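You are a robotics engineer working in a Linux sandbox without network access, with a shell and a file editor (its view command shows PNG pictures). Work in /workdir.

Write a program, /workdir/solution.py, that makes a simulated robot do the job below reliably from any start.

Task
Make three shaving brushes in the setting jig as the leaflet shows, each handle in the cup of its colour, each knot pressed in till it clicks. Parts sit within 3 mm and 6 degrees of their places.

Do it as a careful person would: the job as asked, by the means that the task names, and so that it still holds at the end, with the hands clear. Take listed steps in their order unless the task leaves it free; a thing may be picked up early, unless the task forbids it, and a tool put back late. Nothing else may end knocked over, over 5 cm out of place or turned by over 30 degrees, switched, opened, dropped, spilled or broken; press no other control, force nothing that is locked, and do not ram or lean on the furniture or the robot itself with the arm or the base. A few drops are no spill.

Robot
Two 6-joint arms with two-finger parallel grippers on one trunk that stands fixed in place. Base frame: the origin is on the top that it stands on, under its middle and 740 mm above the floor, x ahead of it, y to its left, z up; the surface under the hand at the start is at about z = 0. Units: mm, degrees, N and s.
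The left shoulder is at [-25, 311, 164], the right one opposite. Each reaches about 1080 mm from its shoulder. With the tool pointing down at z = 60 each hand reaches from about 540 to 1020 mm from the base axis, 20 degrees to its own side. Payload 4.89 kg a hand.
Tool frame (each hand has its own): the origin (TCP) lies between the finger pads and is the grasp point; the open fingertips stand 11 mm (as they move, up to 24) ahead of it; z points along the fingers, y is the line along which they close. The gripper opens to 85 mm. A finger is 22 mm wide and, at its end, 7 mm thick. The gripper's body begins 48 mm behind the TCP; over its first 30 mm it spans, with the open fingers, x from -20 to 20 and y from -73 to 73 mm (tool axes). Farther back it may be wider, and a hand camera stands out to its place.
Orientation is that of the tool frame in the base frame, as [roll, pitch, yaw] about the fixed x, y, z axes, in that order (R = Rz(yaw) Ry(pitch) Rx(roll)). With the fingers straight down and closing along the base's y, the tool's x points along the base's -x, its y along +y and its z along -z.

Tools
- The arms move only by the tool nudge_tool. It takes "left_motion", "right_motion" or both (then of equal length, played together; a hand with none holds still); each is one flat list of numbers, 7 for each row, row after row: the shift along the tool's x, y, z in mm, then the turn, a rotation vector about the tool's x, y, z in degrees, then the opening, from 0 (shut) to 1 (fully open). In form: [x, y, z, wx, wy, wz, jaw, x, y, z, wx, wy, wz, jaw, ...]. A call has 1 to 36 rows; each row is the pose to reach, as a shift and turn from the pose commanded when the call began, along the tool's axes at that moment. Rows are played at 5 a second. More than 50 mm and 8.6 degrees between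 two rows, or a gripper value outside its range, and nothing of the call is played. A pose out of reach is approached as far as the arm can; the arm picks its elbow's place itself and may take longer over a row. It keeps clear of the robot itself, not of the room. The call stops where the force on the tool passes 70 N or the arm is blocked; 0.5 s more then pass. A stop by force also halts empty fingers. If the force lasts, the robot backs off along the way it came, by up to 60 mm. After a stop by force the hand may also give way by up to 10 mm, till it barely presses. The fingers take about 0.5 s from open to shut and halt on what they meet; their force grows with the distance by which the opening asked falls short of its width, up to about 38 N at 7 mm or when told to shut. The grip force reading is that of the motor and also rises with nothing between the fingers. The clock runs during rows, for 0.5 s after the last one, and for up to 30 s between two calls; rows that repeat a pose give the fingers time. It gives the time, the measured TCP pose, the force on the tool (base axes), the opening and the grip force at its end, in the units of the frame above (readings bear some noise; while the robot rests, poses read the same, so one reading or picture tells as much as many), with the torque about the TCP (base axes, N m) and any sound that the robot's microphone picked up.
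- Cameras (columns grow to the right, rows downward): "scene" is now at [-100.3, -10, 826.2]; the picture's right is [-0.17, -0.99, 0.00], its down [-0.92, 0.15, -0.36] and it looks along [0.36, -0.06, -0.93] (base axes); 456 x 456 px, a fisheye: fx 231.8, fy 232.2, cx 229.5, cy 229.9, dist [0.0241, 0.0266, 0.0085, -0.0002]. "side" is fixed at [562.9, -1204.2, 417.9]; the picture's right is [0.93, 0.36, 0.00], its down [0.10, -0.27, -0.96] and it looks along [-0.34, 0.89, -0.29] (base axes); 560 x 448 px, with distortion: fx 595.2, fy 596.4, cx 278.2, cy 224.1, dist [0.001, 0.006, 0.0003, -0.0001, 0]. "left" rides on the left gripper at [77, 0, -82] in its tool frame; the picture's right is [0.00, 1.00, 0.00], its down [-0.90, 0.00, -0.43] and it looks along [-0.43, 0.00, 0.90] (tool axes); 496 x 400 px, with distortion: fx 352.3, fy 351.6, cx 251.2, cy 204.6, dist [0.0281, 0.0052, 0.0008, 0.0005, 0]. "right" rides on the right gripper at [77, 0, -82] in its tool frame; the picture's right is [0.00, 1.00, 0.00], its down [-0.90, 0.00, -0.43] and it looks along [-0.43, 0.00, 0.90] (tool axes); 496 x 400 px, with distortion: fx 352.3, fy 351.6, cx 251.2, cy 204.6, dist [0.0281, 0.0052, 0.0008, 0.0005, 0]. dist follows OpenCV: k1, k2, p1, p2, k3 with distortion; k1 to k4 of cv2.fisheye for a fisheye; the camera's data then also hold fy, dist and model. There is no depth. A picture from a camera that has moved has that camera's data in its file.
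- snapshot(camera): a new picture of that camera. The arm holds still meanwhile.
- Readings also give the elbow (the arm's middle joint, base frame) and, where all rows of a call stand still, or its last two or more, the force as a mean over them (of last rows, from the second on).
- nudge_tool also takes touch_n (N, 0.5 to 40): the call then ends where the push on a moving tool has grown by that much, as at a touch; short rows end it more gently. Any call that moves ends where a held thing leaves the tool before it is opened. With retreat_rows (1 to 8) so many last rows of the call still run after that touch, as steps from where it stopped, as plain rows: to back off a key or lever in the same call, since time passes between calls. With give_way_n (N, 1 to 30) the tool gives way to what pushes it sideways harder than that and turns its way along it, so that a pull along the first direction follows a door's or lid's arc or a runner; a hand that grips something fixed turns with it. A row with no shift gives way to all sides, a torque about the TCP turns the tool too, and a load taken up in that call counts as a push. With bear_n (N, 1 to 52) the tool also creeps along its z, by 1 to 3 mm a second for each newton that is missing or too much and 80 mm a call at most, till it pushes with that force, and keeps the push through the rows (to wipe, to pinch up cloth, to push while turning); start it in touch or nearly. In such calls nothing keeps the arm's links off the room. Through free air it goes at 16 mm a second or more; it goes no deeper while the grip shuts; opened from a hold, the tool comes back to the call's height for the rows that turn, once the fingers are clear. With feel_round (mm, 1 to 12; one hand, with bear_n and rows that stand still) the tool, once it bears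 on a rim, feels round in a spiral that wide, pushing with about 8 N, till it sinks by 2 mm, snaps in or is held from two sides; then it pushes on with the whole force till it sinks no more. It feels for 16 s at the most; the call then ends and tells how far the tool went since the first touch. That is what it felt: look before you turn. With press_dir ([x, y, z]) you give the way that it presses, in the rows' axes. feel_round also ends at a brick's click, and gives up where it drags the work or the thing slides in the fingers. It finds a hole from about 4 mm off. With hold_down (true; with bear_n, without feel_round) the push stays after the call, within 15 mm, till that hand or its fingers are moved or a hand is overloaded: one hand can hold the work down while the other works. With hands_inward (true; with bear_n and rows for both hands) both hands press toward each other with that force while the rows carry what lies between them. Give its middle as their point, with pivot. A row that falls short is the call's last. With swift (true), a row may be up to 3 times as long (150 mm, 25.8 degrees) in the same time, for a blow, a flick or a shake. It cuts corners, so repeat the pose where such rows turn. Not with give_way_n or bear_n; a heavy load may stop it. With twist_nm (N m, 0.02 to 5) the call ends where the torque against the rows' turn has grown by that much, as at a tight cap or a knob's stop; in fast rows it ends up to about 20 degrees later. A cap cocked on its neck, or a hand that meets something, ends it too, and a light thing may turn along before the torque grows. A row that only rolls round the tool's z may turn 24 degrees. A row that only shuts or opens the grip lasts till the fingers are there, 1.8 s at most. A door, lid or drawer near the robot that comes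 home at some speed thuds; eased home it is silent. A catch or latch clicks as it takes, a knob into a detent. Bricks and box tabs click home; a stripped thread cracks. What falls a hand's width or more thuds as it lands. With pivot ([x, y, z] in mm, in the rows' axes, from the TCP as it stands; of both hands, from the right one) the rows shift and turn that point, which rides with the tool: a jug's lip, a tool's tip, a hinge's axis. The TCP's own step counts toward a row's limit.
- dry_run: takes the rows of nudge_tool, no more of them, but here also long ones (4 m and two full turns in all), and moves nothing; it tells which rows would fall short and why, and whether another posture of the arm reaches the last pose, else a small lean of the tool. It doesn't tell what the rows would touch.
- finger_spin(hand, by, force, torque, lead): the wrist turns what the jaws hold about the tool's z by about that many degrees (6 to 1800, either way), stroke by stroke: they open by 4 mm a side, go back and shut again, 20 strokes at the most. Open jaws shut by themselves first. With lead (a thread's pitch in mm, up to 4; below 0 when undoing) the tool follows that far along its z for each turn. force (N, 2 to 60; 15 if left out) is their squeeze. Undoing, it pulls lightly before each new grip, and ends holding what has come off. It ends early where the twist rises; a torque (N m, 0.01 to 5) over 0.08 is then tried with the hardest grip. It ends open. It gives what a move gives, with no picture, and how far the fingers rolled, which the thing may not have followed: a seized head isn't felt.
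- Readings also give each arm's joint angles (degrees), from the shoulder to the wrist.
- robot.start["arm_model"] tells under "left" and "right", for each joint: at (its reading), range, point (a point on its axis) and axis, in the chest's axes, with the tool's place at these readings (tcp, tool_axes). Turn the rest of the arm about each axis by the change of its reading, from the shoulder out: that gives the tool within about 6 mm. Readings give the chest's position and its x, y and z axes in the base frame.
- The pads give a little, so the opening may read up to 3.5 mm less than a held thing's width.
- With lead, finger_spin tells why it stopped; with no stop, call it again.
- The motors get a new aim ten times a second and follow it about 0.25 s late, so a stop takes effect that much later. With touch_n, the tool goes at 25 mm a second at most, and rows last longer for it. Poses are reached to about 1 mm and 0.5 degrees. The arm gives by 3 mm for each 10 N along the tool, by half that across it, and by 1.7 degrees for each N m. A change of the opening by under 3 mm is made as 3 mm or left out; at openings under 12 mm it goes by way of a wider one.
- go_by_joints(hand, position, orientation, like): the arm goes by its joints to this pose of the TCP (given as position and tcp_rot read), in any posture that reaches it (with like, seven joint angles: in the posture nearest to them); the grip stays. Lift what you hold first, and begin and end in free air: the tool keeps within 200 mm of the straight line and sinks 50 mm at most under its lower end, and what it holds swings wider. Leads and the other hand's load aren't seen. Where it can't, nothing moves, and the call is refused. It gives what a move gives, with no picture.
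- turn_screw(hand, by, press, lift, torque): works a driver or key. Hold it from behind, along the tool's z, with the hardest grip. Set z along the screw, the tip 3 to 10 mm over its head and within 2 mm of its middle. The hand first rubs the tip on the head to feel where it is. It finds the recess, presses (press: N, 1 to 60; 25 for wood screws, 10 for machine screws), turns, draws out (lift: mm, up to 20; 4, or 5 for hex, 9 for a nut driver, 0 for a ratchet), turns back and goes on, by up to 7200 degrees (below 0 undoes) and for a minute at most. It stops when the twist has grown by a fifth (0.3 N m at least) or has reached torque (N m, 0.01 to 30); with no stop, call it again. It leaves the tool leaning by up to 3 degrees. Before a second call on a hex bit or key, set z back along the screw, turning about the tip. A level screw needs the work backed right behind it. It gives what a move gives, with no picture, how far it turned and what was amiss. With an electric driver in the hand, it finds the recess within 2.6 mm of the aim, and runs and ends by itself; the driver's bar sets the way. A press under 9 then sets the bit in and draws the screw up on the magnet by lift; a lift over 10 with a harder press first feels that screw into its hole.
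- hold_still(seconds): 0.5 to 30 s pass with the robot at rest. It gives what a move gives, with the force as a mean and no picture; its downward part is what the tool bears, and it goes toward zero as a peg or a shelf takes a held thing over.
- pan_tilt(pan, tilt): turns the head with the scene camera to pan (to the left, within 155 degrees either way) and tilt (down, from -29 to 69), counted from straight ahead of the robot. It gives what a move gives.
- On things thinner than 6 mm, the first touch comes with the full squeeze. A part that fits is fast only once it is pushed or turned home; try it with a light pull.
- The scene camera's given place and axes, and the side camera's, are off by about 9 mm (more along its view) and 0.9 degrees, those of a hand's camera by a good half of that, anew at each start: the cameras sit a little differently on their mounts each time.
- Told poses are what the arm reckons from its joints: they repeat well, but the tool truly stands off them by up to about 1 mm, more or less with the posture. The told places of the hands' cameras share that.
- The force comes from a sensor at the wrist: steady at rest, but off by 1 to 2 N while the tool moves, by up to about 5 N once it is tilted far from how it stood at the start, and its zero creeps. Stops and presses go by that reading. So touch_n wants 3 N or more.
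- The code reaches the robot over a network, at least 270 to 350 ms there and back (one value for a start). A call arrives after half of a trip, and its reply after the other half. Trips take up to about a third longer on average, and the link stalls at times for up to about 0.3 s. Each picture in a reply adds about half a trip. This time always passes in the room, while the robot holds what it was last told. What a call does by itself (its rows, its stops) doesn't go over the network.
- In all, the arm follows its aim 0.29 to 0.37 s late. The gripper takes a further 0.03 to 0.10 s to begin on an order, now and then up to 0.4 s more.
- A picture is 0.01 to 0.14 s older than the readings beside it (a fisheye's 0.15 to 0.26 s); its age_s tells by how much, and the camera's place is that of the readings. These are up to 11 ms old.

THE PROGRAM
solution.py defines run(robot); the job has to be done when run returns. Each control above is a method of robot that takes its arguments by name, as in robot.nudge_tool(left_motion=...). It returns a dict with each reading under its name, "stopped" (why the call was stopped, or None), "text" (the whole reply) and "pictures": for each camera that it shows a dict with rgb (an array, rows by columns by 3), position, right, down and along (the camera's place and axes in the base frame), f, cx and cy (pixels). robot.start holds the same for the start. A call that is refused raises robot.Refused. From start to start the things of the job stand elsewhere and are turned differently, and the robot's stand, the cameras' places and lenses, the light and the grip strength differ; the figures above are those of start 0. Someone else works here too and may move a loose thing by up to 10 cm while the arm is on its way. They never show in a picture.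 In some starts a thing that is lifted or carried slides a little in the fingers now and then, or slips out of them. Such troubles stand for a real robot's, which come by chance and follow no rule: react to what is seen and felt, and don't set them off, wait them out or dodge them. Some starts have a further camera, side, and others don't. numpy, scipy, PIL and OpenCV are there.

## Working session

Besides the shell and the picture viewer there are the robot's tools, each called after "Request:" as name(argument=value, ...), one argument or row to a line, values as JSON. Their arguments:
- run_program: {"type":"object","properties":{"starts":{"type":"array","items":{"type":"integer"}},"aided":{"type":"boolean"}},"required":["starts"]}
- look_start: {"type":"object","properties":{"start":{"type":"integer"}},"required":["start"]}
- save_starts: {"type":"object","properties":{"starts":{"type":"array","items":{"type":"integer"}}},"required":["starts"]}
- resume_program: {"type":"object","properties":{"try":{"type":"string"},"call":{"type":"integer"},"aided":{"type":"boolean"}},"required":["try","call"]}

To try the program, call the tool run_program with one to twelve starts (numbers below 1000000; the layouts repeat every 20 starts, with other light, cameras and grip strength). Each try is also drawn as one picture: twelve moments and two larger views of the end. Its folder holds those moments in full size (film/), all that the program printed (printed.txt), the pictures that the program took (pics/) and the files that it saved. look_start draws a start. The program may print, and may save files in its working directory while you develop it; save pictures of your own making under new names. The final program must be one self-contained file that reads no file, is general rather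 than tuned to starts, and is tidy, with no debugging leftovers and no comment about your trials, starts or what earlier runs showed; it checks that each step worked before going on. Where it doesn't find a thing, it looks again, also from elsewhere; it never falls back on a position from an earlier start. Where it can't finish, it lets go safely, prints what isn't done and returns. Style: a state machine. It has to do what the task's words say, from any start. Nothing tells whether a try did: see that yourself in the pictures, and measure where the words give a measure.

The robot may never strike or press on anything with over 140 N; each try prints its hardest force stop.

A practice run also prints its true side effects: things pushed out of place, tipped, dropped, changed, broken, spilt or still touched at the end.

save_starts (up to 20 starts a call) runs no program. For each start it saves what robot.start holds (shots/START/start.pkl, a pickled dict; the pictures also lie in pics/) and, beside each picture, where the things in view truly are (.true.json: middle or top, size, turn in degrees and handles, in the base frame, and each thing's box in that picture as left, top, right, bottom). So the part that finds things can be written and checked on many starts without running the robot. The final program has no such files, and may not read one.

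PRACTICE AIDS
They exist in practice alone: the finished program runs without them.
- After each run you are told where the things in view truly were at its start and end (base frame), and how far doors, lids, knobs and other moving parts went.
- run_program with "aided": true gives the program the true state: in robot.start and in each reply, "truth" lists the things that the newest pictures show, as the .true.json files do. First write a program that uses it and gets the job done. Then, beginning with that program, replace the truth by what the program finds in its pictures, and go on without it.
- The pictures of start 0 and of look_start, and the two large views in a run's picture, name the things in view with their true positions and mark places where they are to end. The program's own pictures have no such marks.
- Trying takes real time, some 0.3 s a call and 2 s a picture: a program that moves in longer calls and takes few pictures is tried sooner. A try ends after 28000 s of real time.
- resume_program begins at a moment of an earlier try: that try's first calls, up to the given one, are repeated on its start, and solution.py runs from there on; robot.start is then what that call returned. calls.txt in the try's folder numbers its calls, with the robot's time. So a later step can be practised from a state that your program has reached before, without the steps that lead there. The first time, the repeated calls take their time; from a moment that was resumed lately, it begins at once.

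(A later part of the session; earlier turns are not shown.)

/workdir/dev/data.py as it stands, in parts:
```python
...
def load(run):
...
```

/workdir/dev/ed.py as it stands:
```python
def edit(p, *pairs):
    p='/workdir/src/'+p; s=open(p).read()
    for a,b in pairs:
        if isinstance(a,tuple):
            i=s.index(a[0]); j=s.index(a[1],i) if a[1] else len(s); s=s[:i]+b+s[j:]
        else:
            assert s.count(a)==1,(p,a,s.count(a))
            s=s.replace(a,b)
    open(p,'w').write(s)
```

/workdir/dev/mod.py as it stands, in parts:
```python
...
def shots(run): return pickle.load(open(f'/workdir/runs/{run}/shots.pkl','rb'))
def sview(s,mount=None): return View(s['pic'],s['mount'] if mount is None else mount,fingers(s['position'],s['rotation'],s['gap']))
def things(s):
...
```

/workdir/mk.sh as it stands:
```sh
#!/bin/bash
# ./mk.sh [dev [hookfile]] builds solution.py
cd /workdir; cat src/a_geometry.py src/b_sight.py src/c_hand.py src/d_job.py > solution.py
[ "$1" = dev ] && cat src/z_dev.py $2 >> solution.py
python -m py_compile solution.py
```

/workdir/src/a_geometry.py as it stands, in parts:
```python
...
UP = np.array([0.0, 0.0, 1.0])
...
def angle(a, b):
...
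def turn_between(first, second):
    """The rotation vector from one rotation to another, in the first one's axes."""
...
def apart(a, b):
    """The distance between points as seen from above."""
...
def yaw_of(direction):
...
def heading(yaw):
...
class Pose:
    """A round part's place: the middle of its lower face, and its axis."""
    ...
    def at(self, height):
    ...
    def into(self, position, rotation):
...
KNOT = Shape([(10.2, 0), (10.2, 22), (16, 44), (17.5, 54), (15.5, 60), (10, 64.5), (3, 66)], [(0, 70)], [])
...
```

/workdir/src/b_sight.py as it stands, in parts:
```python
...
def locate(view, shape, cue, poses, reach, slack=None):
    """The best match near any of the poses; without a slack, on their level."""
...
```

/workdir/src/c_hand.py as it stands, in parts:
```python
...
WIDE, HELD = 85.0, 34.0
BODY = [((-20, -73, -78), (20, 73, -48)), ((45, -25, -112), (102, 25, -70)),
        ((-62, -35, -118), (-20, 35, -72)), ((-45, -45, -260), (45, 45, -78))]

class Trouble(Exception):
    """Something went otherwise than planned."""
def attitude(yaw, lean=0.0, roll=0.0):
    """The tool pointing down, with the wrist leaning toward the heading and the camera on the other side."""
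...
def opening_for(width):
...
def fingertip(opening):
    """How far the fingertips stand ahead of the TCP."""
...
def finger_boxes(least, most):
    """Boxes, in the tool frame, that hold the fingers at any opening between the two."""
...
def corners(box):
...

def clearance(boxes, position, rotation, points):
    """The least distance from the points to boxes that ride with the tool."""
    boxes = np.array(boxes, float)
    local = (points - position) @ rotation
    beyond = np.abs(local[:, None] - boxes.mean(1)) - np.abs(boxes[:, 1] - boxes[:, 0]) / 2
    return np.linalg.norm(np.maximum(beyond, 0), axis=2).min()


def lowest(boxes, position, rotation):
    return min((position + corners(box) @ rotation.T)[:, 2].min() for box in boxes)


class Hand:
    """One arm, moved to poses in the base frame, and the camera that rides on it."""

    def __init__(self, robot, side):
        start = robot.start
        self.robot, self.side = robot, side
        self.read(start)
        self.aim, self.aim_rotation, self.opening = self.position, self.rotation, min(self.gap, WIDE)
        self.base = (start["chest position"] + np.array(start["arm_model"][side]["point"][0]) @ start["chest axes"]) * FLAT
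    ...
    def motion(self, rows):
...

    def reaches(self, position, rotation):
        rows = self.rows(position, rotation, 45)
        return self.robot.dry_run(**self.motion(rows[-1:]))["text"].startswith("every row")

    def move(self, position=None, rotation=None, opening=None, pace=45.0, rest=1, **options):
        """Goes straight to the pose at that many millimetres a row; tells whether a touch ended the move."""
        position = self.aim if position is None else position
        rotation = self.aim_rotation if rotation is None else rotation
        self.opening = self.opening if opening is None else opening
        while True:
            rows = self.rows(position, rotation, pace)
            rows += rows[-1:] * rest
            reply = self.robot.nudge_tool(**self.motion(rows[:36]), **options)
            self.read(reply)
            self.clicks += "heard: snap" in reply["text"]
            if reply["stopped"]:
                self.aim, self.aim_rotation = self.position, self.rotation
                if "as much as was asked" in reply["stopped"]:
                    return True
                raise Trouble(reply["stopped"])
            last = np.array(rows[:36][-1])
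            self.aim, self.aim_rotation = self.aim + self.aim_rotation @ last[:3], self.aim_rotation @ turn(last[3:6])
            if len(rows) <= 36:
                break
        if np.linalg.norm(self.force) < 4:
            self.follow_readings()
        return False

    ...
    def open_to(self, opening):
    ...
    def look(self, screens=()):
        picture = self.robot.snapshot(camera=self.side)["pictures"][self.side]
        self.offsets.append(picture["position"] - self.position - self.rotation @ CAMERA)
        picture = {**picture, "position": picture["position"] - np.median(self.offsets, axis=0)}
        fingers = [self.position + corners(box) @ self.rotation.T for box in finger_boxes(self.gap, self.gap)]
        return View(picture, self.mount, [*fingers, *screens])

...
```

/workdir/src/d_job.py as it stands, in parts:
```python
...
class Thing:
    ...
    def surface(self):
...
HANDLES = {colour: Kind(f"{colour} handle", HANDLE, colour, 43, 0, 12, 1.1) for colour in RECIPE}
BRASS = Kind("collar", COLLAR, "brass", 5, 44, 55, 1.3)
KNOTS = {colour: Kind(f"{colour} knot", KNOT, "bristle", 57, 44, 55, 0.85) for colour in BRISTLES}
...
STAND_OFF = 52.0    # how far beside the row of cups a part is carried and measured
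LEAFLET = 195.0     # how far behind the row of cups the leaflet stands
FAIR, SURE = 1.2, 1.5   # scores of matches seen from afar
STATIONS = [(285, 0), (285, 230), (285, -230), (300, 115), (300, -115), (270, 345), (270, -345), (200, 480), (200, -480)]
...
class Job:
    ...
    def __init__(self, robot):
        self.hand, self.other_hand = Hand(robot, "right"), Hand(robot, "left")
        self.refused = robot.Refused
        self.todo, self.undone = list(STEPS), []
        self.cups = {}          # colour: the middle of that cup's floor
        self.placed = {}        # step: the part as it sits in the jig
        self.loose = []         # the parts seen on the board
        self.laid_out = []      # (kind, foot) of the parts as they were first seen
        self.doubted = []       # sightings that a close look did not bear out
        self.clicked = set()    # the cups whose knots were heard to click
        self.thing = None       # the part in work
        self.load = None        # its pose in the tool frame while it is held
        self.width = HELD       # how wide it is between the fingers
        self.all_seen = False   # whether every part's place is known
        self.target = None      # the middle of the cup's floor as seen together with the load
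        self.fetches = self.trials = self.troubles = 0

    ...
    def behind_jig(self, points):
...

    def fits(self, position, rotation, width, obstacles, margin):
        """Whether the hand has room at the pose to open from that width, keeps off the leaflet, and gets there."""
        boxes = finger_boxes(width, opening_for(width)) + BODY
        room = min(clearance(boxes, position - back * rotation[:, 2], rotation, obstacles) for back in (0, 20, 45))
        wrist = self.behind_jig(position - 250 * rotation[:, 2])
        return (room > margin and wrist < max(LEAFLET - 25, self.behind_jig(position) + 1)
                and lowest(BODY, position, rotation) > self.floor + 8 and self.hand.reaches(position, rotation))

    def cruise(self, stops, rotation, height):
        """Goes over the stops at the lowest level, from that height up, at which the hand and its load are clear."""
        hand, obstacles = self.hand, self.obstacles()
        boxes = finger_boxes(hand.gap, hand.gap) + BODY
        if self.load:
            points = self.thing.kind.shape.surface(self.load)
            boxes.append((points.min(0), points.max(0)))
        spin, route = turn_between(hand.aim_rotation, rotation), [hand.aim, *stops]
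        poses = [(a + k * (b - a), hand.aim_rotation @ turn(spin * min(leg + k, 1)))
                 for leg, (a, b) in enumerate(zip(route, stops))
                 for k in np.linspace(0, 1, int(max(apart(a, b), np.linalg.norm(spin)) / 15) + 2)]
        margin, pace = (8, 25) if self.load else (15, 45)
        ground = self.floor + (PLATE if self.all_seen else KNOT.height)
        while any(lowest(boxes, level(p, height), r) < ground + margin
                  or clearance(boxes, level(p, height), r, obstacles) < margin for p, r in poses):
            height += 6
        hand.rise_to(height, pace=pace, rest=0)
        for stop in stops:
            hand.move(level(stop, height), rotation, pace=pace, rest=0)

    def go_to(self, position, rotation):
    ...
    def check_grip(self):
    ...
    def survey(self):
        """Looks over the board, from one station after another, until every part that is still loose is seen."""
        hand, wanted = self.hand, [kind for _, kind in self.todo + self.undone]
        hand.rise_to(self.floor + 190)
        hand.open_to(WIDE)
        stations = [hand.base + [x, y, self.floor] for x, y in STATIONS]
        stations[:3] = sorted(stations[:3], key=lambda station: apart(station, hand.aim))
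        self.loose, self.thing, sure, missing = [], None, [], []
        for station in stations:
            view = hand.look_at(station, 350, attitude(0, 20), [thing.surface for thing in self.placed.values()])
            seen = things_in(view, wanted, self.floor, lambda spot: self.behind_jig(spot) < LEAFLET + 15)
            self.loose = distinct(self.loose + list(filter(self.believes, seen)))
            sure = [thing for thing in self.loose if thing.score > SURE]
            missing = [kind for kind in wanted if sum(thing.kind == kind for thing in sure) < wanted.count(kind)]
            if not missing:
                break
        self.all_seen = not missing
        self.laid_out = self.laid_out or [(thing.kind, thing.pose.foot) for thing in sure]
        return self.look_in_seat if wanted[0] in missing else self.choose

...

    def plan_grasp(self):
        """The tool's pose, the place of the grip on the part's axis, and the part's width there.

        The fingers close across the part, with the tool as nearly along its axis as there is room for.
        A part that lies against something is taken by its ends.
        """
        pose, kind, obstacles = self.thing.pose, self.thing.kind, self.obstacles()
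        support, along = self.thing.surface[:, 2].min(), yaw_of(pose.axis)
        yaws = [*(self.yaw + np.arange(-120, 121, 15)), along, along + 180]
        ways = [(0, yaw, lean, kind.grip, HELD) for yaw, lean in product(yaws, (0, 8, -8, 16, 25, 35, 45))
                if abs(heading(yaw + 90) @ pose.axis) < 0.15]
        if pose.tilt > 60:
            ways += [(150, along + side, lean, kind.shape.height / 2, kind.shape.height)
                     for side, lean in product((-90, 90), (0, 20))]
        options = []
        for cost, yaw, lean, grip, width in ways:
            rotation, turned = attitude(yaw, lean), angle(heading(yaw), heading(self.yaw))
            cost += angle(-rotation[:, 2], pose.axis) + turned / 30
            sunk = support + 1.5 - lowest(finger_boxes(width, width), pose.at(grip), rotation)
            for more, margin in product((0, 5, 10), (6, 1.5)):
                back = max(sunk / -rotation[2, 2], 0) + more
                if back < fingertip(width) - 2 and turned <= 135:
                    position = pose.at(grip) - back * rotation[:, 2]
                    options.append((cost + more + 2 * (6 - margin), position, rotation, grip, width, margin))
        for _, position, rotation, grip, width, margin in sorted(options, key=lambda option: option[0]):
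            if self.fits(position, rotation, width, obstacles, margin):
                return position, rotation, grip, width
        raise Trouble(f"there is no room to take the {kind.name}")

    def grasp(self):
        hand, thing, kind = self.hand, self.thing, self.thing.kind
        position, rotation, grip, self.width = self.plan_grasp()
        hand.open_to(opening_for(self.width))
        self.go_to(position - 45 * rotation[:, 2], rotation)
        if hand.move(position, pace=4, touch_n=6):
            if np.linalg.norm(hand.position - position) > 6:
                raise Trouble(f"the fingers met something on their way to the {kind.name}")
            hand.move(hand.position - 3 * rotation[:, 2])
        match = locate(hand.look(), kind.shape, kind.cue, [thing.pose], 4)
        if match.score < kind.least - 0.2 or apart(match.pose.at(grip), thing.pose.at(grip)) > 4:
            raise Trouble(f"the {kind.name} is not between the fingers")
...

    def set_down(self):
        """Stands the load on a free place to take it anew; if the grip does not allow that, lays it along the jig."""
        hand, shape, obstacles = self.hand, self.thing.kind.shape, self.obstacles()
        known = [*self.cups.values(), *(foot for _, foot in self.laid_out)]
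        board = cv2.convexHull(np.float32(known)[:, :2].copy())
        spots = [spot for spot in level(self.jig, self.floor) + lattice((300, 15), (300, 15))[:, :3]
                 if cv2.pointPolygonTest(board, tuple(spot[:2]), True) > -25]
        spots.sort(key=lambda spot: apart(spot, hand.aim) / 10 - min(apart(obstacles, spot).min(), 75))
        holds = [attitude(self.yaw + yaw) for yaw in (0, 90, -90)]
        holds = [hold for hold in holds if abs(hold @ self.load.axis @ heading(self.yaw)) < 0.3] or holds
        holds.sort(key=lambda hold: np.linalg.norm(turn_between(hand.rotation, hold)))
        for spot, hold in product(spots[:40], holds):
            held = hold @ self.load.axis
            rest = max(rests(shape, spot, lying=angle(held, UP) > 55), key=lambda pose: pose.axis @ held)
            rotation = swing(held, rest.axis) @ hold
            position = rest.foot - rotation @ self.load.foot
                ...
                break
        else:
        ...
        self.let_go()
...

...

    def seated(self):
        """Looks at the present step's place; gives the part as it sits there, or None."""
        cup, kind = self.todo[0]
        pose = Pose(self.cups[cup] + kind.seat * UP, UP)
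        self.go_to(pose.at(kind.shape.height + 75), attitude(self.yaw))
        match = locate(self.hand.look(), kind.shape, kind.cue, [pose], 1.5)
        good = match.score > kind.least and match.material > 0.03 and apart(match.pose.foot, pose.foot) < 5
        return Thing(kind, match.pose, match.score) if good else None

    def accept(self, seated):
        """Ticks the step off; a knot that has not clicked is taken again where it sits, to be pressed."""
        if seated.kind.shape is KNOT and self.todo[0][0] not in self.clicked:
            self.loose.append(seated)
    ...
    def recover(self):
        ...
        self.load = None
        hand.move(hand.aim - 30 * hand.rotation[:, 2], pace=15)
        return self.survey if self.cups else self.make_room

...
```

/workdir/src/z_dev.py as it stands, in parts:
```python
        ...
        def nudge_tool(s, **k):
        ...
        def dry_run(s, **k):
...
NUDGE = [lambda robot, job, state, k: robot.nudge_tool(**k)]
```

View /workdir/v/a.png

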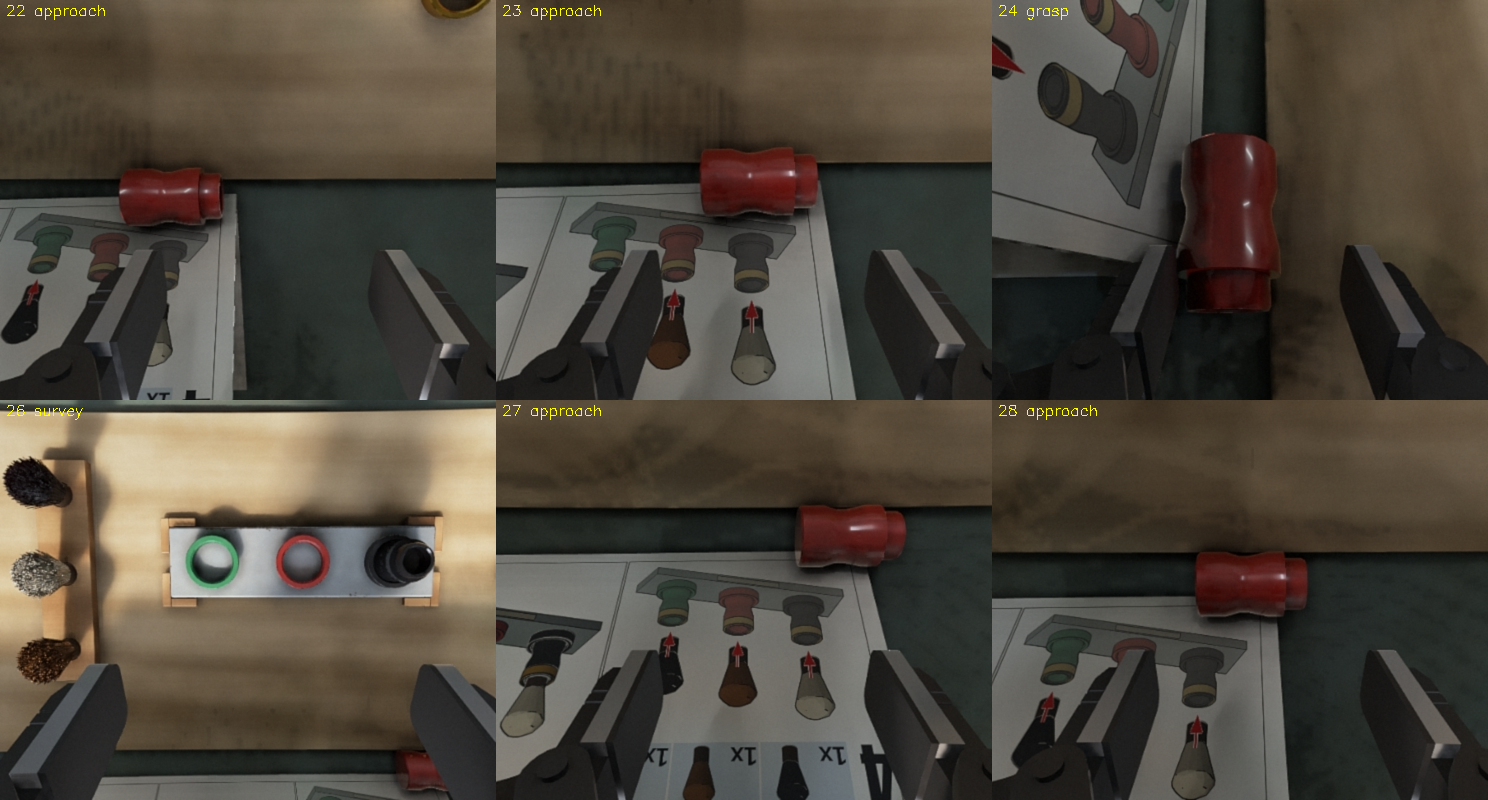

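```bash
cd /workdir/dev && python - <<'E'
from ed import edit
edit('c_hand.py',
("""        ((-62, -35, -118), (-20, 35, -72)), ((-45, -45, -260), (45, 45, -78))]""",
 """        ((-62, -35, -118), (-20, 35, -72)), ((-45, -45, -170), (45, 45, -78)), ((-65, -65, -310), (65, 65, -170))]"""),
(("def lowest(","class Hand:"),
'''def extremes(boxes, position, rotation):
    return position + np.vstack([corners(box) for box in boxes]) @ rotation.T


def lowest(boxes, position, rotation):
    return extremes(boxes, position, rotation)[:, 2].min()


'''),
(("    def reaches(","    def move("),
'''    def reaches(self, positions, rotation):
        rows = [self.rows(position, rotation, 45)[-1] for position in positions]
        return self.robot.dry_run(**self.motion(rows))["text"].startswith("every row")

'''),
("""[self.position + corners(box) @ self.rotation.T for box in finger_boxes(self.gap, self.gap)]""",
 """[extremes([box], self.position, self.rotation) for box in finger_boxes(self.gap, self.gap)]"""),
)
edit('d_job.py',
("""LEAFLET = 195.0     # how far behind the row of cups the leaflet stands
""","""LEAFLET = 200.0     # how far behind the row of cups the leaflet rises over the board's level
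SLOPE = 0.72        # how far it leans back for each millimetre of height
"""),
(("    def fits(","    def cruise("),
'''    def fits(self, position, rotation, width, obstacles, margin):
        """Whether the hand has room at the pose to open from that width, keeps off the leaflet, and gets there."""
        boxes = finger_boxes(width, opening_for(width)) + BODY
        way = [position - back * rotation[:, 2] for back in (70, 45, 20, 0)]
        points = np.vstack([extremes(boxes, place, rotation) for place in way])
        leaflet = max(LEAFLET, self.behind_jig(self.thing.middle) + 14) + SLOPE * (points[:, 2] - self.floor)
        return ((leaflet - self.behind_jig(points)).min() > margin
                and lowest(BODY, position, rotation) > self.floor + 8
                and all(clearance(boxes, place, rotation, obstacles) > margin for place in way[::-1])
                and self.hand.reaches(way, rotation))

'''),
("self.behind_jig(spot) < LEAFLET + 15)","self.behind_jig(spot) < LEAFLET + 15)"),
("""        self.clicked = set()  ""","""        self.tried = []         # the tool's rotations in grasps that came to nothing
        self.clicked = set()  """),
(("    def plan_grasp(","    def set_down("),
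'''    def plan_grasp(self):
        """The tool's pose, the place of the grip on the part's axis, and the part's width there.

        The fingers close across the part, with the tool as nearly along its axis as there is room for.
        A part that lies against something is taken by its ends.
        """
        pose, kind, obstacles = self.thing.pose, self.thing.kind, self.obstacles()
        support, along = self.thing.surface[:, 2].min(), yaw_of(pose.axis)
        yaws = [*(self.yaw + np.arange(-120, 121, 15)), along, along + 180]
        ways = [(0, yaw, lean, kind.grip, HELD) for yaw, lean in product(yaws, (0, 8, -8, 16, -16, 25, 35, 45))
                if abs(heading(yaw + 90) @ pose.axis) < 0.15]
        if pose.tilt > 60:
            ways += [(150, along + side, lean, kind.shape.height / 2, kind.shape.height)
                     for side, lean in product((-90, 90), (0, -15, 20))]
        options = []
        for cost, yaw, lean, grip, width in ways:
            rotation, turned = attitude(yaw, lean), angle(heading(yaw), heading(self.yaw))
            cost += angle(-rotation[:, 2], pose.axis) + turned / 30
            cost += 30 * sum(np.linalg.norm(turn_between(rotation, other)) < 12 for other in self.tried)
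            for aside, more, margin in product((0, -7, 7), (0, 3, 6, 10), (6, 1.5)):
                point = pose.at(grip) + aside * rotation[:, 0]
                sunk = support + 1.5 - lowest(finger_boxes(width, width), point, rotation)
                back = max(sunk / -rotation[2, 2], 0) + more
                if back < fingertip(width) - 2 and turned <= 135:
                    options.append((cost + more + 3 * abs(aside) + 2 * (6 - margin),
                                    point - back * rotation[:, 2], rotation, grip, width, margin))
        for _, position, rotation, grip, width, margin in sorted(options, key=lambda option: option[0]):
            if self.fits(position, rotation, width, obstacles, margin):
                return position, rotation, grip, width
        raise Trouble(f"there is no room to take the {kind.name}")

    def grasp(self):
        hand, thing, kind = self.hand, self.thing, self.thing.kind
        position, rotation, grip, self.width = self.plan_grasp()
        self.tried.append(rotation)
        hand.open_to(opening_for(self.width))
        self.go_to(position - 45 * rotation[:, 2], rotation)
        if hand.move(position, pace=4, touch_n=6):
            if np.linalg.norm(hand.position - position) > 6:
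                raise Trouble(f"the fingers met something on their way to the {kind.name}")
            hand.move(hand.position - 3 * rotation[:, 2])
        match = locate(hand.look(), kind.shape, kind.cue, [thing.pose], 4)
        if match.score < kind.least - 0.2 or apart(match.pose.at(grip), thing.pose.at(grip)) > 4:
            raise Trouble(f"the {kind.name} is not between the fingers")
        hand.move(opening=0, rest=3)
        hand.clicks, self.trials = 0, 0
        self.load = match.pose.into(hand.position, hand.rotation)
        self.load.foot[1] -= self.load.at(grip)[1]
        self.doubted.append(thing)
        self.check_grip()
        self.doubted, self.tried = [], []
        if kind.shape is KNOT and apart(thing.pose.foot, self.cups[self.todo[0][0]]) < 5:
            return self.press
        squarely = angle(self.load.axis, -UP) < 10 and abs(self.load.at(grip)[0]) < 5
        return self.carry if squarely else self.set_down

'''),
(("    def seated(","    def accept("),
'''    def seated(self):
        """Looks at the present step's place, if need be from two sides; gives the part as it sits there, or None."""
        cup, kind = self.todo[0]
        pose = Pose(self.cups[cup] + kind.seat * UP, UP)
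        for yaw in (0, 35):
            self.go_to(pose.at(kind.shape.height + 75), attitude(self.yaw + yaw))
            match = locate(self.hand.look(), kind.shape, kind.cue, [pose], 1.5)
            if match.score > kind.least and apart(match.pose.foot, pose.foot) < 5:
                return Thing(kind, match.pose, match.score)
        return None

'''),
("""        hand.move(hand.aim - 30 * hand.rotation[:, 2], pace=15)
""","""        back = hand.aim - 30 * hand.rotation[:, 2]
        hand.move(back if hand.reaches([back], hand.aim_rotation) else hand.aim + 30 * UP, pace=15)
"""),
)
E
cat > t32.py <<'E'
from mod import *
import glob
R={}
for run in [r.split('/')[-1] for r in sorted(glob.glob('/workdir/runs/01[1-3]_*'))]:
    for i,s in enumerate(shots(run)):
        if s['state'] not in ('check','look_in_seat'): continue
        v=sview(s); T=things(s)
        for cup,f in s['cups'].items():
            if apart(f,s['position'])>90: continue
            for kind,nm in ((HANDLES[cup],'handle'),(BRASS,'collar'),(KNOTS['white'],'knot')):
                p=Pose(f+kind.seat*UP,UP); has=[any(n in t['name'] and 'centre' in t and apart(np.array(t['centre']),f)<4 for t in T) for n in('handle','collar','knot')]
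                k=('handle','collar','knot').index(nm)
                if sum(has) not in (k,k+1): continue
                if apart(f,s['position'])>20 and (k or has[0]): continue
                m=locate(v,kind.shape,kind.cue,[p],1.5); R.setdefault((nm,has[k]),[]).append((m.edges,m.material,m.score,apart(m.pose.foot,f)))
for k,v in R.items(): v=np.array(v); print(k,len(v),v.min(0),np.median(v,0),v.max(0))
E
python t32.py
```

```text
('handle', True) 60 [0.62 0.19 1.63 0.06] [0.74 0.36 1.82 0.62] [0.81 0.63 2.2  3.07]
('collar', False) 60 [ 0.31 -0.05  0.62  0.13] [0.44 0.   0.87 1.55] [0.5  0.   1.   3.54]
('handle', False) 29 [ 0.05 -0.19  0.05  1.41] [ 0.1  -0.04  0.15  1.96] [0.14 0.03 0.28 3.27]
('collar', True) 44 [ 0.79 -0.03  1.59  0.06] [0.88 0.32 2.12 0.83] [0.91 0.59 2.39 1.39]
('knot', False) 44 [ 0.06 -0.03  0.17  3.12] [0.17 0.06 0.4  4.7 ] [0.31 0.13 0.67 7.23]
('knot', True) 32 [0.24 0.5  0.99 0.18] [0.47 0.63 1.57 1.03] [0.69 0.7  2.07 2.64]
```

```bash
cd /workdir && cat > dev/hook_drop2.py <<'E'
PLAN = {}
P_INSERT = 0.75
def _nudge(robot, job, state, k):
    if not PLAN:
        rng = PLAN['rng'] = np.random.default_rng(int(abs(robot.start['pictures']['right']['rgb'].astype(int).sum())))
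        PLAN['steps'] = {n - int(rng.integers(3)): (['lateral', 'lateral', 'descent'][int(rng.integers(3))] if rng.random() < P_INSERT else 'carry') for n in (9, 6, 3)}
    n, rng = len(job.todo), PLAN['rng']
    what = PLAN['steps'].get(n)
    rows = np.reshape(k.get('right_motion', [0] * 7), (-1, 7)).copy(); far = np.linalg.norm(rows[-1][:2])
    if (what == 'carry' and state == 'carry' and far > 30 and rng.random() < 0.6) or (state == 'insert' and (what == 'lateral' and far > 30 or what == 'descent' and 'touch_n' in k)):
        del PLAN['steps'][n]
        if what == 'lateral':
            rows = np.array([np.r_[rows[-1][:6] * i / 4, 0] for i in range(1, 5)])
        cut = int(rng.integers(0, 6 if what == 'descent' else len(rows)))
        if what == 'lateral': cut = int(rng.integers(0, 3))
        rows = list(rows[:cut]) + [np.r_[r[:6], 0.56] for r in rows[cut:cut + 2]]
        rows += [rows[-1]] * 3
        rows += [rows[-1] + [0, 0, -25 * i, 0, 0, 0, 0] for i in (1, 2)]
        rows += [np.r_[rows[-1][:6], 0]] * 3
        r = robot.nudge_tool(right_motion=[float(x) for x in np.ravel(rows)])
        print('DROP', job.todo[0][1].name, what, cut)
        return {**r, 'stopped': 'the held thing left the tool'}
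    return robot.nudge_tool(**k)
NUDGE[0] = _nudge
E
./mk.sh dev dev/hook_drop2.py
```

```text
(no output)
```

Request:
run_program(
  starts=[10,11,2,4,6,8],
  aided=true,
)

```text
start 10: the program ran to its end; ended at 705 s after 391 calls; force stops 0; side effects: none; picture: runs/014_start10/film.png
truly, at the start (base frame, mm): black handle middle [390.0, -180.0, 37.0], turned -90.0 degrees; brass collar middle [250.0, -105.0, 14.0], turned -90.0 degrees; red handle middle [250.0, -180.0, 37.0], turned -90.0 degrees; brass collar middle [320.0, -105.0, 14.0], turned -90.0 degrees; green handle middle [320.0, -180.0, 37.0], turned -90.0 degrees; brass collar middle [390.0, -105.0, 14.0], turned -90.0 degrees; white bristle knot middle [320.0, -595.0, 42.0], turned -90.0 degrees; brown bristle knot middle [390.0, -595.0, 42.0], turned -90.0 degrees; black bristle knot middle [250.0, -595.0, 42.0], turned -90.0 degrees; blue work t-shirt middle [107.0, -1003.0, 44.0], its own corners (two of the hem, then the upper outer ends) [[116.0, -1097.0, 3.0], [89.0, -993.0, 2.0], [236.0, -1084.0, 12.0], [48.0, -1072.0, 1.0]], the middle of its top edge [140.0, -893.0, 5.0], 12% lying open; leaflet middle [612.0, -390.0, 133.0], turned -89.0 degrees
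truly, at the end (base frame, mm): black handle middle [309.0, -300.0, 49.0], turned -90.0 degrees; brass collar middle [310.0, -380.0, 70.0], turned -90.0 degrees; red handle middle [310.0, -380.0, 49.0], turned -90.0 degrees; brass collar middle [309.0, -300.0, 70.0], turned -90.0 degrees; green handle middle [310.0, -459.0, 49.0], turned -91.0 degrees; brass collar middle [309.0, -460.0, 70.0], turned -82.0 degrees; white bristle knot middle [309.0, -300.0, 98.0], turned -90.0 degrees; brown bristle knot middle [310.0, -380.0, 98.0], turned -90.0 degrees; black bristle knot middle [310.0, -459.0, 98.0], turned -19.0 degrees; setting jig middle [310.0, -380.0, 21.0], turned -90.0 degrees; shaving brush kit board middle [335.0, -380.0, 11.0], turned -90.0 degrees; leaflet middle [612.0, -390.0, 133.0], turned -89.0 degrees
DROP green handle descent 0
insert: the held thing left the tool
DROP collar carry 0
carry: the held thing left the tool
DROP black knot lateral 2
insert: the held thing left the tool
set_down black knot

start 11: the program ran to its end; ended at 665 s after 395 calls; force stops 0; side effects: none; picture: runs/014_start11/film.png
truly, at the start (base frame, mm): black handle middle [390.0, -180.0, 37.0], turned -90.0 degrees; brass collar middle [250.0, -105.0, 14.0], turned -90.0 degrees; red handle middle [250.0, -180.0, 37.0], turned -90.0 degrees; brass collar middle [320.0, -105.0, 14.0], turned -90.0 degrees; green handle middle [320.0, -180.0, 37.0], turned -90.0 degrees; brass collar middle [390.0, -105.0, 14.0], turned -90.0 degrees; white bristle knot middle [320.0, -595.0, 42.0], turned -90.0 degrees; brown bristle knot middle [390.0, -595.0, 42.0], turned -90.0 degrees; black bristle knot middle [250.0, -595.0, 42.0], turned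 -90.0 degrees; blue work t-shirt middle [107.0, -1003.0, 44.0], its own corners (two of the hem, then the upper outer ends) [[116.0, -1097.0, 3.0], [89.0, -993.0, 2.0], [236.0, -1084.0, 12.0], [48.0, -1072.0, 1.0]], the middle of its top edge [140.0, -893.0, 5.0], 12% lying open
truly, at the end (base frame, mm): black handle middle [309.0, -301.0, 49.0], turned -90.0 degrees; brass collar middle [309.0, -460.0, 70.0], turned -86.0 degrees; red handle middle [310.0, -381.0, 49.0], turned -100.0 degrees; brass collar middle [309.0, -381.0, 70.0], turned -90.0 degrees; green handle middle [309.0, -460.0, 49.0], turned -90.0 degrees; brass collar middle [309.0, -301.0, 70.0], turned -90.0 degrees; white bristle knot middle [309.0, -301.0, 98.0], turned -90.0 degrees; brown bristle knot middle [310.0, -381.0, 98.0], turned -90.0 degrees; black bristle knot middle [309.0, -460.0, 98.0], turned -90.0 degrees; setting jig middle [310.0, -380.0, 21.0], turned -90.0 degrees; shaving brush kit board middle [335.0, -380.0, 11.0], turned -90.0 degrees; leaflet middle [605.0, -347.0, 133.0], turned -91.0 degrees
DROP red handle carry 1
carry: the held thing left the tool
set_down red handle
DROP black knot descent 2
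insert: the held thing left the tool

start 2: the program ran to its end; ended at 1127 s after 662 calls; force stops 0; side effects: none; picture: runs/014_start2/film.png
truly, at the start (base frame, mm): black handle middle [390.0, -180.0, 37.0], turned -90.0 degrees; brass collar middle [250.0, -105.0, 14.0], turned -90.0 degrees; red handle middle [250.0, -180.0, 37.0], turned -90.0 degrees; brass collar middle [320.0, -105.0, 14.0], turned -90.0 degrees; green handle middle [320.0, -180.0, 37.0], turned -90.0 degrees; brass collar middle [390.0, -105.0, 14.0], turned -90.0 degrees; white bristle knot middle [320.0, -595.0, 42.0], turned -90.0 degrees; brown bristle knot middle [390.0, -595.0, 42.0], turned -90.0 degrees; black bristle knot middle [250.0, -595.0, 42.0], turned -90.0 degrees; setting jig middle [310.0, -380.0, 21.0], turned -90.0 degrees; shaving brush kit board middle [335.0, -380.0, 11.0], turned -90.0 degrees; leaflet middle [607.0, -386.0, 133.0], turned -89.0 degrees
truly, at the end (base frame, mm): black handle middle [311.0, -300.0, 49.0], turned -90.0 degrees; brass collar middle [311.0, -301.0, 70.0], turned -88.0 degrees; red handle middle [310.0, -380.0, 49.0], turned -90.0 degrees; brass collar middle [362.0, -379.0, 14.0], turned -82.0 degrees; green handle middle [310.0, -460.0, 49.0], turned 81.0 degrees; brass collar middle [390.0, -105.0, 14.0], turned -90.0 degrees; white bristle knot middle [311.0, -300.0, 98.0], turned -60.0 degrees; brown bristle knot middle [390.0, -595.0, 42.0], turned -90.0 degrees; black bristle knot middle [250.0, -595.0, 42.0], turned -90.0 degrees; setting jig middle [310.0, -380.0, 21.0], turned -90.0 degrees; shaving brush kit board middle [335.0, -380.0, 11.0], turned -90.0 degrees; leaflet middle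 [607.0, -387.0, 133.0], turned -89.0 degrees
carry: stopped in row 4 (right hand): the held thing left the tool; the commanded pose is now the measured one
set_down green handle
set_down: stopped in row 3 (right hand): the held thing left the tool; the commanded pose is now the measured one
DROP green handle descent 3
insert: the held thing left the tool
DROP collar lateral 0
insert: the held thing left the tool
grasp: there is no room to take the collar
grasp: there is no room to take the collar
grasp: there is no room to take the collar
grasp: there is no room to take the collar
grasp: there is no room to take the collar
grasp: there is no room to take the collar
grasp: there is no room to take the collar
grasp: there is no room to take the collar
grasp: the collar is not between the fingers
grasp: there is no room to take the collar
grasp: the collar is not between the fingers
grasp: there is no room to take the collar
grasp: there is no room to take the collar
grasp: the collar is not between the fingers
grasp: there is no room to take the collar
grasp: the collar is not between the fingers
grasp: there is no room to take the collar
Not done: the collar of the brush in the red cup
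Not done: the brown knot of the brush in the red cup
Not done: the collar of the brush in the green cup
Not done: the black knot of the brush in the green cup

start 4: the program ran to its end; ended at 245 s after 129 calls; force stops 0; side effects: none; picture: runs/014_start4/film.png
truly, at the start (base frame, mm): black handle middle [390.0, -180.0, 37.0], turned -90.0 degrees; brass collar middle [250.0, -105.0, 14.0], turned -90.0 degrees; red handle middle [250.0, -180.0, 37.0], turned -90.0 degrees; brass collar middle [320.0, -105.0, 14.0], turned -90.0 degrees; green handle middle [320.0, -180.0, 37.0], turned -90.0 degrees; brass collar middle [390.0, -105.0, 14.0], turned -90.0 degrees; white bristle knot middle [320.0, -595.0, 42.0], turned -90.0 degrees; brown bristle knot middle [390.0, -595.0, 42.0], turned -90.0 degrees; black bristle knot middle [250.0, -595.0, 42.0], turned -90.0 degrees; blue work t-shirt middle [107.0, -1003.0, 44.0], its own corners (two of the hem, then the upper outer ends) [[116.0, -1097.0, 3.0], [89.0, -993.0, 2.0], [236.0, -1084.0, 12.0], [48.0, -1072.0, 1.0]], the middle of its top edge [140.0, -893.0, 5.0], 12% lying open; leaflet middle [613.0, -359.0, 133.0], turned -89.0 degrees
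truly, at the end (base frame, mm): black handle middle [310.0, -300.0, 49.0], turned -90.0 degrees; brass collar middle [250.0, -105.0, 14.0], turned -90.0 degrees; red handle middle [390.0, -385.0, 26.0], turned -94.0 degrees; brass collar middle [320.0, -105.0, 14.0], turned -90.0 degrees; green handle middle [320.0, -180.0, 37.0], turned -90.0 degrees; brass collar middle [390.0, -105.0, 14.0], turned -90.0 degrees; white bristle knot middle [320.0, -595.0, 42.0], turned -90.0 degrees; brown bristle knot middle [390.0, -595.0, 42.0], turned -90.0 degrees; black bristle knot middle [250.0, -595.0, 42.0], turned -90.0 degrees; leaflet middle [613.0, -359.0, 133.0], turned -89.0 degrees; setting jig middle [310.0, -380.0, 21.0], turned -90.0 degrees; shaving brush kit board middle [335.0, -380.0, 11.0], turned -90.0 degrees
DROP red handle lateral 1
insert: the held thing left the tool
set_down: there is no free place to set the part down
set_down: there is no free place to set the part down
set_down: there is no free place to set the part down
set_down: there is no free place to set the part down
set_down: there is no free place to set the part down
set_down: there is no free place to set the part down
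set_down: there is no free place to set the part down
set_down: there is no free place to set the part down
set_down: there is no free place to set the part down
set_down: there is no free place to set the part down
set_down: there is no free place to set the part down
set_down: there is no free place to set the part down
set_down: there is no free place to set the part down
set_down: there is no free place to set the part down
set_down: there is no free place to set the part down
set_down: there is no free place to set the part down
set_down: there is no free place to set the part down
set_down: there is no free place to set the part down
set_down: there is no free place to set the part down
set_down: there is no free place to set the part down
set_down: there is no free place to set the part down
set_down: there is no free place to set the part down
set_down: there is no free place to set the part down
set_down: there is no free place to set the part down
set_down: there is no free place to set the part down
set_down: there is no free place to set the part down
set_down: there is no free place to set the part down
set_down: there is no free place to set the part down
set_down: there is no free place to set the part down
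Not done: the red handle of the brush in the red cup
Not done: the green handle of the brush in the green cup
Not done: the collar of the brush in the black cup
Not done: the collar of the brush in the red cup
Not done: the collar of the brush in the green cup
Not done: the white knot of the brush in the black cup
Not done: the brown knot of the brush in the red cup
Not done: the black knot of the brush in the green cup

start 6: the program ran to its end; ended at 669 s after 399 calls; force stops 0; side effects: none; picture: runs/014_start6/film.png
truly, at the start (base frame, mm): black handle middle [390.0, -180.0, 37.0], turned -90.0 degrees; brass collar middle [250.0, -105.0, 14.0], turned -90.0 degrees; red handle middle [250.0, -180.0, 37.0], turned -90.0 degrees; brass collar middle [320.0, -105.0, 14.0], turned -90.0 degrees; green handle middle [320.0, -180.0, 37.0], turned -90.0 degrees; brass collar middle [390.0, -105.0, 14.0], turned -90.0 degrees; white bristle knot middle [320.0, -595.0, 42.0], turned -90.0 degrees; brown bristle knot middle [390.0, -595.0, 42.0], turned -90.0 degrees; black bristle knot middle [250.0, -595.0, 42.0], turned -90.0 degrees; setting jig middle [310.0, -380.0, 21.0], turned -90.0 degrees; shaving brush kit board middle [335.0, -380.0, 11.0], turned -90.0 degrees; leaflet middle [612.0, -384.0, 133.0], turned -90.0 degrees
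truly, at the end (base frame, mm): black handle middle [310.0, -300.0, 49.0], turned -90.0 degrees; brass collar middle [309.0, -460.0, 70.0], turned -89.0 degrees; red handle middle [310.0, -380.0, 49.0], turned -90.0 degrees; brass collar middle [309.0, -380.0, 70.0], turned -89.0 degrees; green handle middle [309.0, -460.0, 49.0], turned -90.0 degrees; brass collar middle [309.0, -299.0, 70.0], turned -85.0 degrees; white bristle knot middle [310.0, -300.0, 98.0], turned 7.0 degrees; brown bristle knot middle [310.0, -380.0, 98.0], turned -90.0 degrees; black bristle knot middle [309.0, -460.0, 98.0], turned -90.0 degrees; setting jig middle [310.0, -380.0, 21.0], turned -90.0 degrees; shaving brush kit board middle [335.0, -380.0, 11.0], turned -90.0 degrees; leaflet middle [612.0, -384.0, 133.0], turned -90.0 degrees
DROP red handle descent 0
insert: the held thing left the tool
DROP collar lateral 1
insert: the held thing left the tool
DROP white knot lateral 1
insert: the held thing left the tool
set_down white knot

start 8: the program ran to its end; ended at 674 s after 387 calls; force stops 0; side effects: none; picture: runs/014_start8/film.png
truly, at the start (base frame, mm): black handle middle [390.0, -180.0, 37.0], turned -90.0 degrees; brass collar middle [250.0, -105.0, 14.0], turned -90.0 degrees; red handle middle [250.0, -180.0, 37.0], turned -90.0 degrees; brass collar middle [320.0, -105.0, 14.0], turned -90.0 degrees; green handle middle [320.0, -180.0, 37.0], turned -90.0 degrees; brass collar middle [390.0, -105.0, 14.0], turned -90.0 degrees; white bristle knot middle [320.0, -595.0, 42.0], turned -90.0 degrees; brown bristle knot middle [390.0, -595.0, 42.0], turned -90.0 degrees; black bristle knot middle [250.0, -595.0, 42.0], turned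 -90.0 degrees; leaflet middle [605.0, -382.0, 133.0], turned -89.0 degrees; blue work t-shirt middle [107.0, -1003.0, 44.0], its own corners (two of the hem, then the upper outer ends) [[116.0, -1097.0, 3.0], [89.0, -993.0, 2.0], [236.0, -1084.0, 12.0], [48.0, -1072.0, 1.0]], the middle of its top edge [140.0, -893.0, 5.0], 12% lying open; setting jig middle [310.0, -380.0, 21.0], turned -90.0 degrees; shaving brush kit board middle [335.0, -380.0, 11.0], turned -90.0 degrees
truly, at the end (base frame, mm): black handle middle [309.0, -300.0, 49.0], turned -90.0 degrees; brass collar middle [309.0, -460.0, 70.0], turned -90.0 degrees; red handle middle [309.0, -380.0, 49.0], turned -90.0 degrees; brass collar middle [309.0, -380.0, 70.0], turned -84.0 degrees; green handle middle [309.0, -460.0, 49.0], turned -91.0 degrees; brass collar middle [309.0, -300.0, 70.0], turned -89.0 degrees; white bristle knot middle [309.0, -300.0, 98.0], turned -86.0 degrees; brown bristle knot middle [309.0, -380.0, 98.0], turned -90.0 degrees; black bristle knot middle [309.0, -460.0, 98.0], turned -62.0 degrees; setting jig middle [310.0, -380.0, 21.0], turned -90.0 degrees; shaving brush kit board middle [335.0, -380.0, 11.0], turned -90.0 degrees; leaflet middle [605.0, -382.0, 133.0], turned -89.0 degrees
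DROP green handle descent 3
insert: the held thing left the tool
DROP collar carry 4
carry: the held thing left the tool
DROP black knot lateral 0
insert: the held thing left the tool
set_down black knot
```

```bash
cd /workdir/dev && n=$(grep -n "no free place" ../runs/014_start4/log.txt | head -1 | cut -d: -f1); sed -n "$((n-45)),$((n))p" ../runs/014_start4/log.txt | cut -c1-150 | uniq -c | head -50;  n=$(grep -n "no room" ../runs/014_start2/log.txt | head -1 | cut -d: -f1); sed -n "$((n-12)),$((n))p" ../runs/014_start2/log.txt | cut -c1-150 | uniq -c; n=$(grep -n "not between" ../runs/014_start2/log.txt | head -1 | cut -d: -f1); sed -n "$((n-16)),$((n))p" ../runs/014_start2/log.txt | cut -c1-150 | uniq -c
```

```text
      1   t=136.6 n=6 p=[363.1, -250.7, 117.4] r=[-179.9, -0.1, -179.9] F=[0.1, 0.5, 0.3] gap=33.5  
      1   t=138.8 n=6 p=[361.7, -380.2, 117.6] r=[-179.9, -0.1, -179.9] F=[-0.6, 0.8, -0.1] gap=33.5  
      1   t=140.5 n=3 p=[362.2, -380.1, 88.5] r=[-179.9, 0.0, -179.9] F=[0.3, 0.1, 0.2] gap=33.5  
      1 aim ('red', 'red handle')
      1   SNAP 19
      1   ~ locate [ 310.3 -379.5   20.9] tilt 0 e 0.93 m 0.90
      1 = load [ 0.6  0.4 43.3] [-0.5  0.2] target [ 310.3 -379.5   20.9]
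      1 insert ('red', 'red handle')
      1   t=145.3 n=4 p=[323.4, -379.8, 138.7] r=[-179.9, -0.2, 179.6] F=[0.5, 0.3, -0.3] gap=0.0 the held thing left the tool 
      1 TROUBLE the held thing left the tool
      1 recover ('red', 'red handle')
      1   t=146.8 n=3 p=[323.4, -379.8, 138.7] r=[-179.9, -0.2, 179.6] F=[0.2, 0.2, -0.1] gap=0.0  
      1   dry every row is in reach
      1   t=148.9 n=3 p=[323.7, -379.7, 168.2] r=[-179.9, -0.2, 179.6] F=[0.8, -0.4, -0.4] gap=0.0  
      1 survey ('red', 'red handle')
      1   t=150.4 n=2 p=[323.6, -379.5, 199.1] r=[-179.9, -0.2, 179.6] F=[0.2, -0.2, -0.3] gap=0.0  
      1   t=152.4 n=2 p=[323.6, -379.5, 199.0] r=[-179.9, -0.2, 179.6] F=[0.1, -0.1, -0.5] gap=85.2  
      1   t=154.2 n=4 p=[355.4, -420.2, 253.4] r=[179.7, -19.9, -180.0] F=[-0.3, 0.0, 1.1] gap=85.2  
      1   SNAP 20
      1   t=161.6 n=7 p=[354.5, -190.4, 254.2] r=[180.0, -19.7, -179.8] F=[-0.1, -0.7, 1.1] gap=85.2  
      1   SNAP 21
      1 = green handle [320.0, -180.0, 36.0] 0 2.67; collar [390.0, -105.0, 14.0] 0 2.56; collar [320.0, -105.0, 14.0] 0 2.53; black knot [250.0, -595.0, 42.0
      1 choose ('red', 'red handle')
      1 approach ('red', 'red handle')
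      1   t=168.7 n=2 p=[354.4, -190.5, 254.1] r=[179.9, -19.7, -179.8] F=[0.1, -0.6, 1.1] gap=64.5  
      1   t=170.6 n=4 p=[383.7, -327.0, 253.5] r=[179.7, 0.1, -179.8] F=[0.1, -0.3, 0.5] gap=64.5  
      1   t=172.8 n=6 p=[383.5, -327.6, 151.5] r=[179.9, 0.1, -179.8] F=[-0.1, -0.1, 0.4] gap=64.5  
      1   SNAP 22
      1   t=174.8 n=2 p=[389.4, -382.6, 151.3] r=[179.7, 0.1, -179.8] F=[0.2, -0.3, -0.3] gap=64.5  
      1   t=176.5 n=3 p=[389.7, -382.6, 125.3] r=[-179.8, -0.2, 179.8] F=[0.2, 0.2, 1.0] gap=64.5  
      1   SNAP 23
      2   ~ triangulate [ 363.8 -380.6   25. ] tilt 90 e 0.69 m 0.88
      1 = [ 363.8 -380.6   25. ] [ 1.   -0.06  0.  ]
      1 grasp ('red', 'red handle')
      1   dry every row is in reach
      1   t=179.6 n=2 p=[389.7, -382.6, 125.4] r=[-179.8, -0.2, 179.8] F=[0.2, 0.2, 0.9] gap=52.4  
      1   t=181.6 n=5 p=[439.2, -382.9, 125.4] r=[-179.6, -35.1, 179.7] F=[-1.0, -1.6, 1.0] gap=52.4  
      1   t=183.5 n=4 p=[439.7, -383.1, 71.2] r=[179.8, -35.0, 180.0] F=[-0.9, -0.7, 1.7] gap=52.4  
      1   t=187.2 n=13 p=[413.5, -383.5, 34.6] r=[179.8, -35.0, 180.0] F=[-0.2, -1.2, 1.8] gap=52.4  
      1   SNAP 24
      1   ~ locate [ 363.5 -380.2   25. ] tilt 90 e 0.68 m 0.89
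      1   t=189.8 n=4 p=[413.6, -383.5, 34.8] r=[179.8, -35.0, 180.0] F=[-0.1, -0.8, 2.0] gap=34.1  
      1 = load [35.4  2.5 36.7] [-46.8  -3.3] 
      1 set_down ('red', 'red handle')
      1 TROUBLE there is no free place to set the part down
      1 choose ('red', 'collar')
      1 approach ('red', 'collar')
      1   t=576.9 n=2 p=[356.4, -189.8, 253.8] r=[-180.0, -20.3, 179.7] F=[-0.6, -0.4, 0.0] gap=64.4  
      1   t=578.5 n=3 p=[355.0, -323.5, 254.2] r=[179.8, -0.3, 179.8] F=[-0.7, 0.2, 0.0] gap=64.4  
      1   t=580.6 n=6 p=[355.0, -324.5, 151.6] r=[-179.9, 0.2, 179.8] F=[-0.6, 0.1, 0.7] gap=64.4  
      1   SNAP 81
      1   t=582.5 n=2 p=[362.3, -379.1, 151.8] r=[180.0, 0.2, 179.8] F=[-0.6, 0.7, 0.3] gap=64.4  
      1   t=584.0 n=3 p=[362.3, -379.0, 127.1] r=[-179.9, 0.0, -179.8] F=[-0.6, 0.0, 0.7] gap=64.4  
      1   SNAP 82
      1   ~ triangulate [ 361.8 -378.5    9.4] tilt 0 e 0.88 m 0.40
      1 = [ 361.8 -378.5    9.4] [0. 0. 1.]
      1 grasp ('red', 'collar')
      1 TROUBLE there is no room to take the collar
      1   t=793.6 n=3 p=[354.9, -323.8, 254.2] r=[179.8, -0.2, 180.0] F=[-0.8, 0.0, -0.1] gap=64.4  
      1   t=795.8 n=6 p=[354.8, -323.8, 151.3] r=[-179.9, -0.1, -180.0] F=[-1.0, 0.5, 0.9] gap=64.4  
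      1   SNAP 113
      1   t=797.7 n=2 p=[362.0, -378.7, 151.8] r=[179.9, -0.1, 180.0] F=[-0.8, 0.7, 0.0] gap=64.4  
      1   t=799.3 n=3 p=[361.9, -378.7, 126.7] r=[-179.9, -0.1, -180.0] F=[-1.2, 0.4, 0.5] gap=64.4  
      1   SNAP 114
      1   ~ triangulate [ 361.7 -378.6    9.4] tilt 0 e 0.88 m 0.40
      1 = [ 361.7 -378.6    9.4] [0. 0. 1.]
      1 grasp ('green', 'collar')
      1   dry every row is in reach
      1   t=802.0 n=2 p=[361.8, -378.7, 126.7] r=[-179.9, -0.1, -180.0] F=[-1.0, 0.2, 0.4] gap=52.4  
      1   t=803.2 n=1 p=[361.8, -378.7, 126.7] r=[-179.9, -0.1, -180.0] F=[-1.2, 0.1, 0.7] gap=52.4  
      1   t=804.8 n=3 p=[361.3, -378.9, 78.6] r=[180.0, 0.1, 180.0] F=[-0.9, 0.2, 1.0] gap=52.4  
      1   t=808.4 n=13 p=[362.0, -378.8, 33.6] r=[180.0, 0.1, 180.0] F=[-1.3, 0.3, 0.7] gap=52.4  
      1   SNAP 115
      1   ~ locate [ 360.2 -377.8    9.4] tilt 0 e 0.10 m 0.00
      1 TROUBLE the collar is not between the fingers
```

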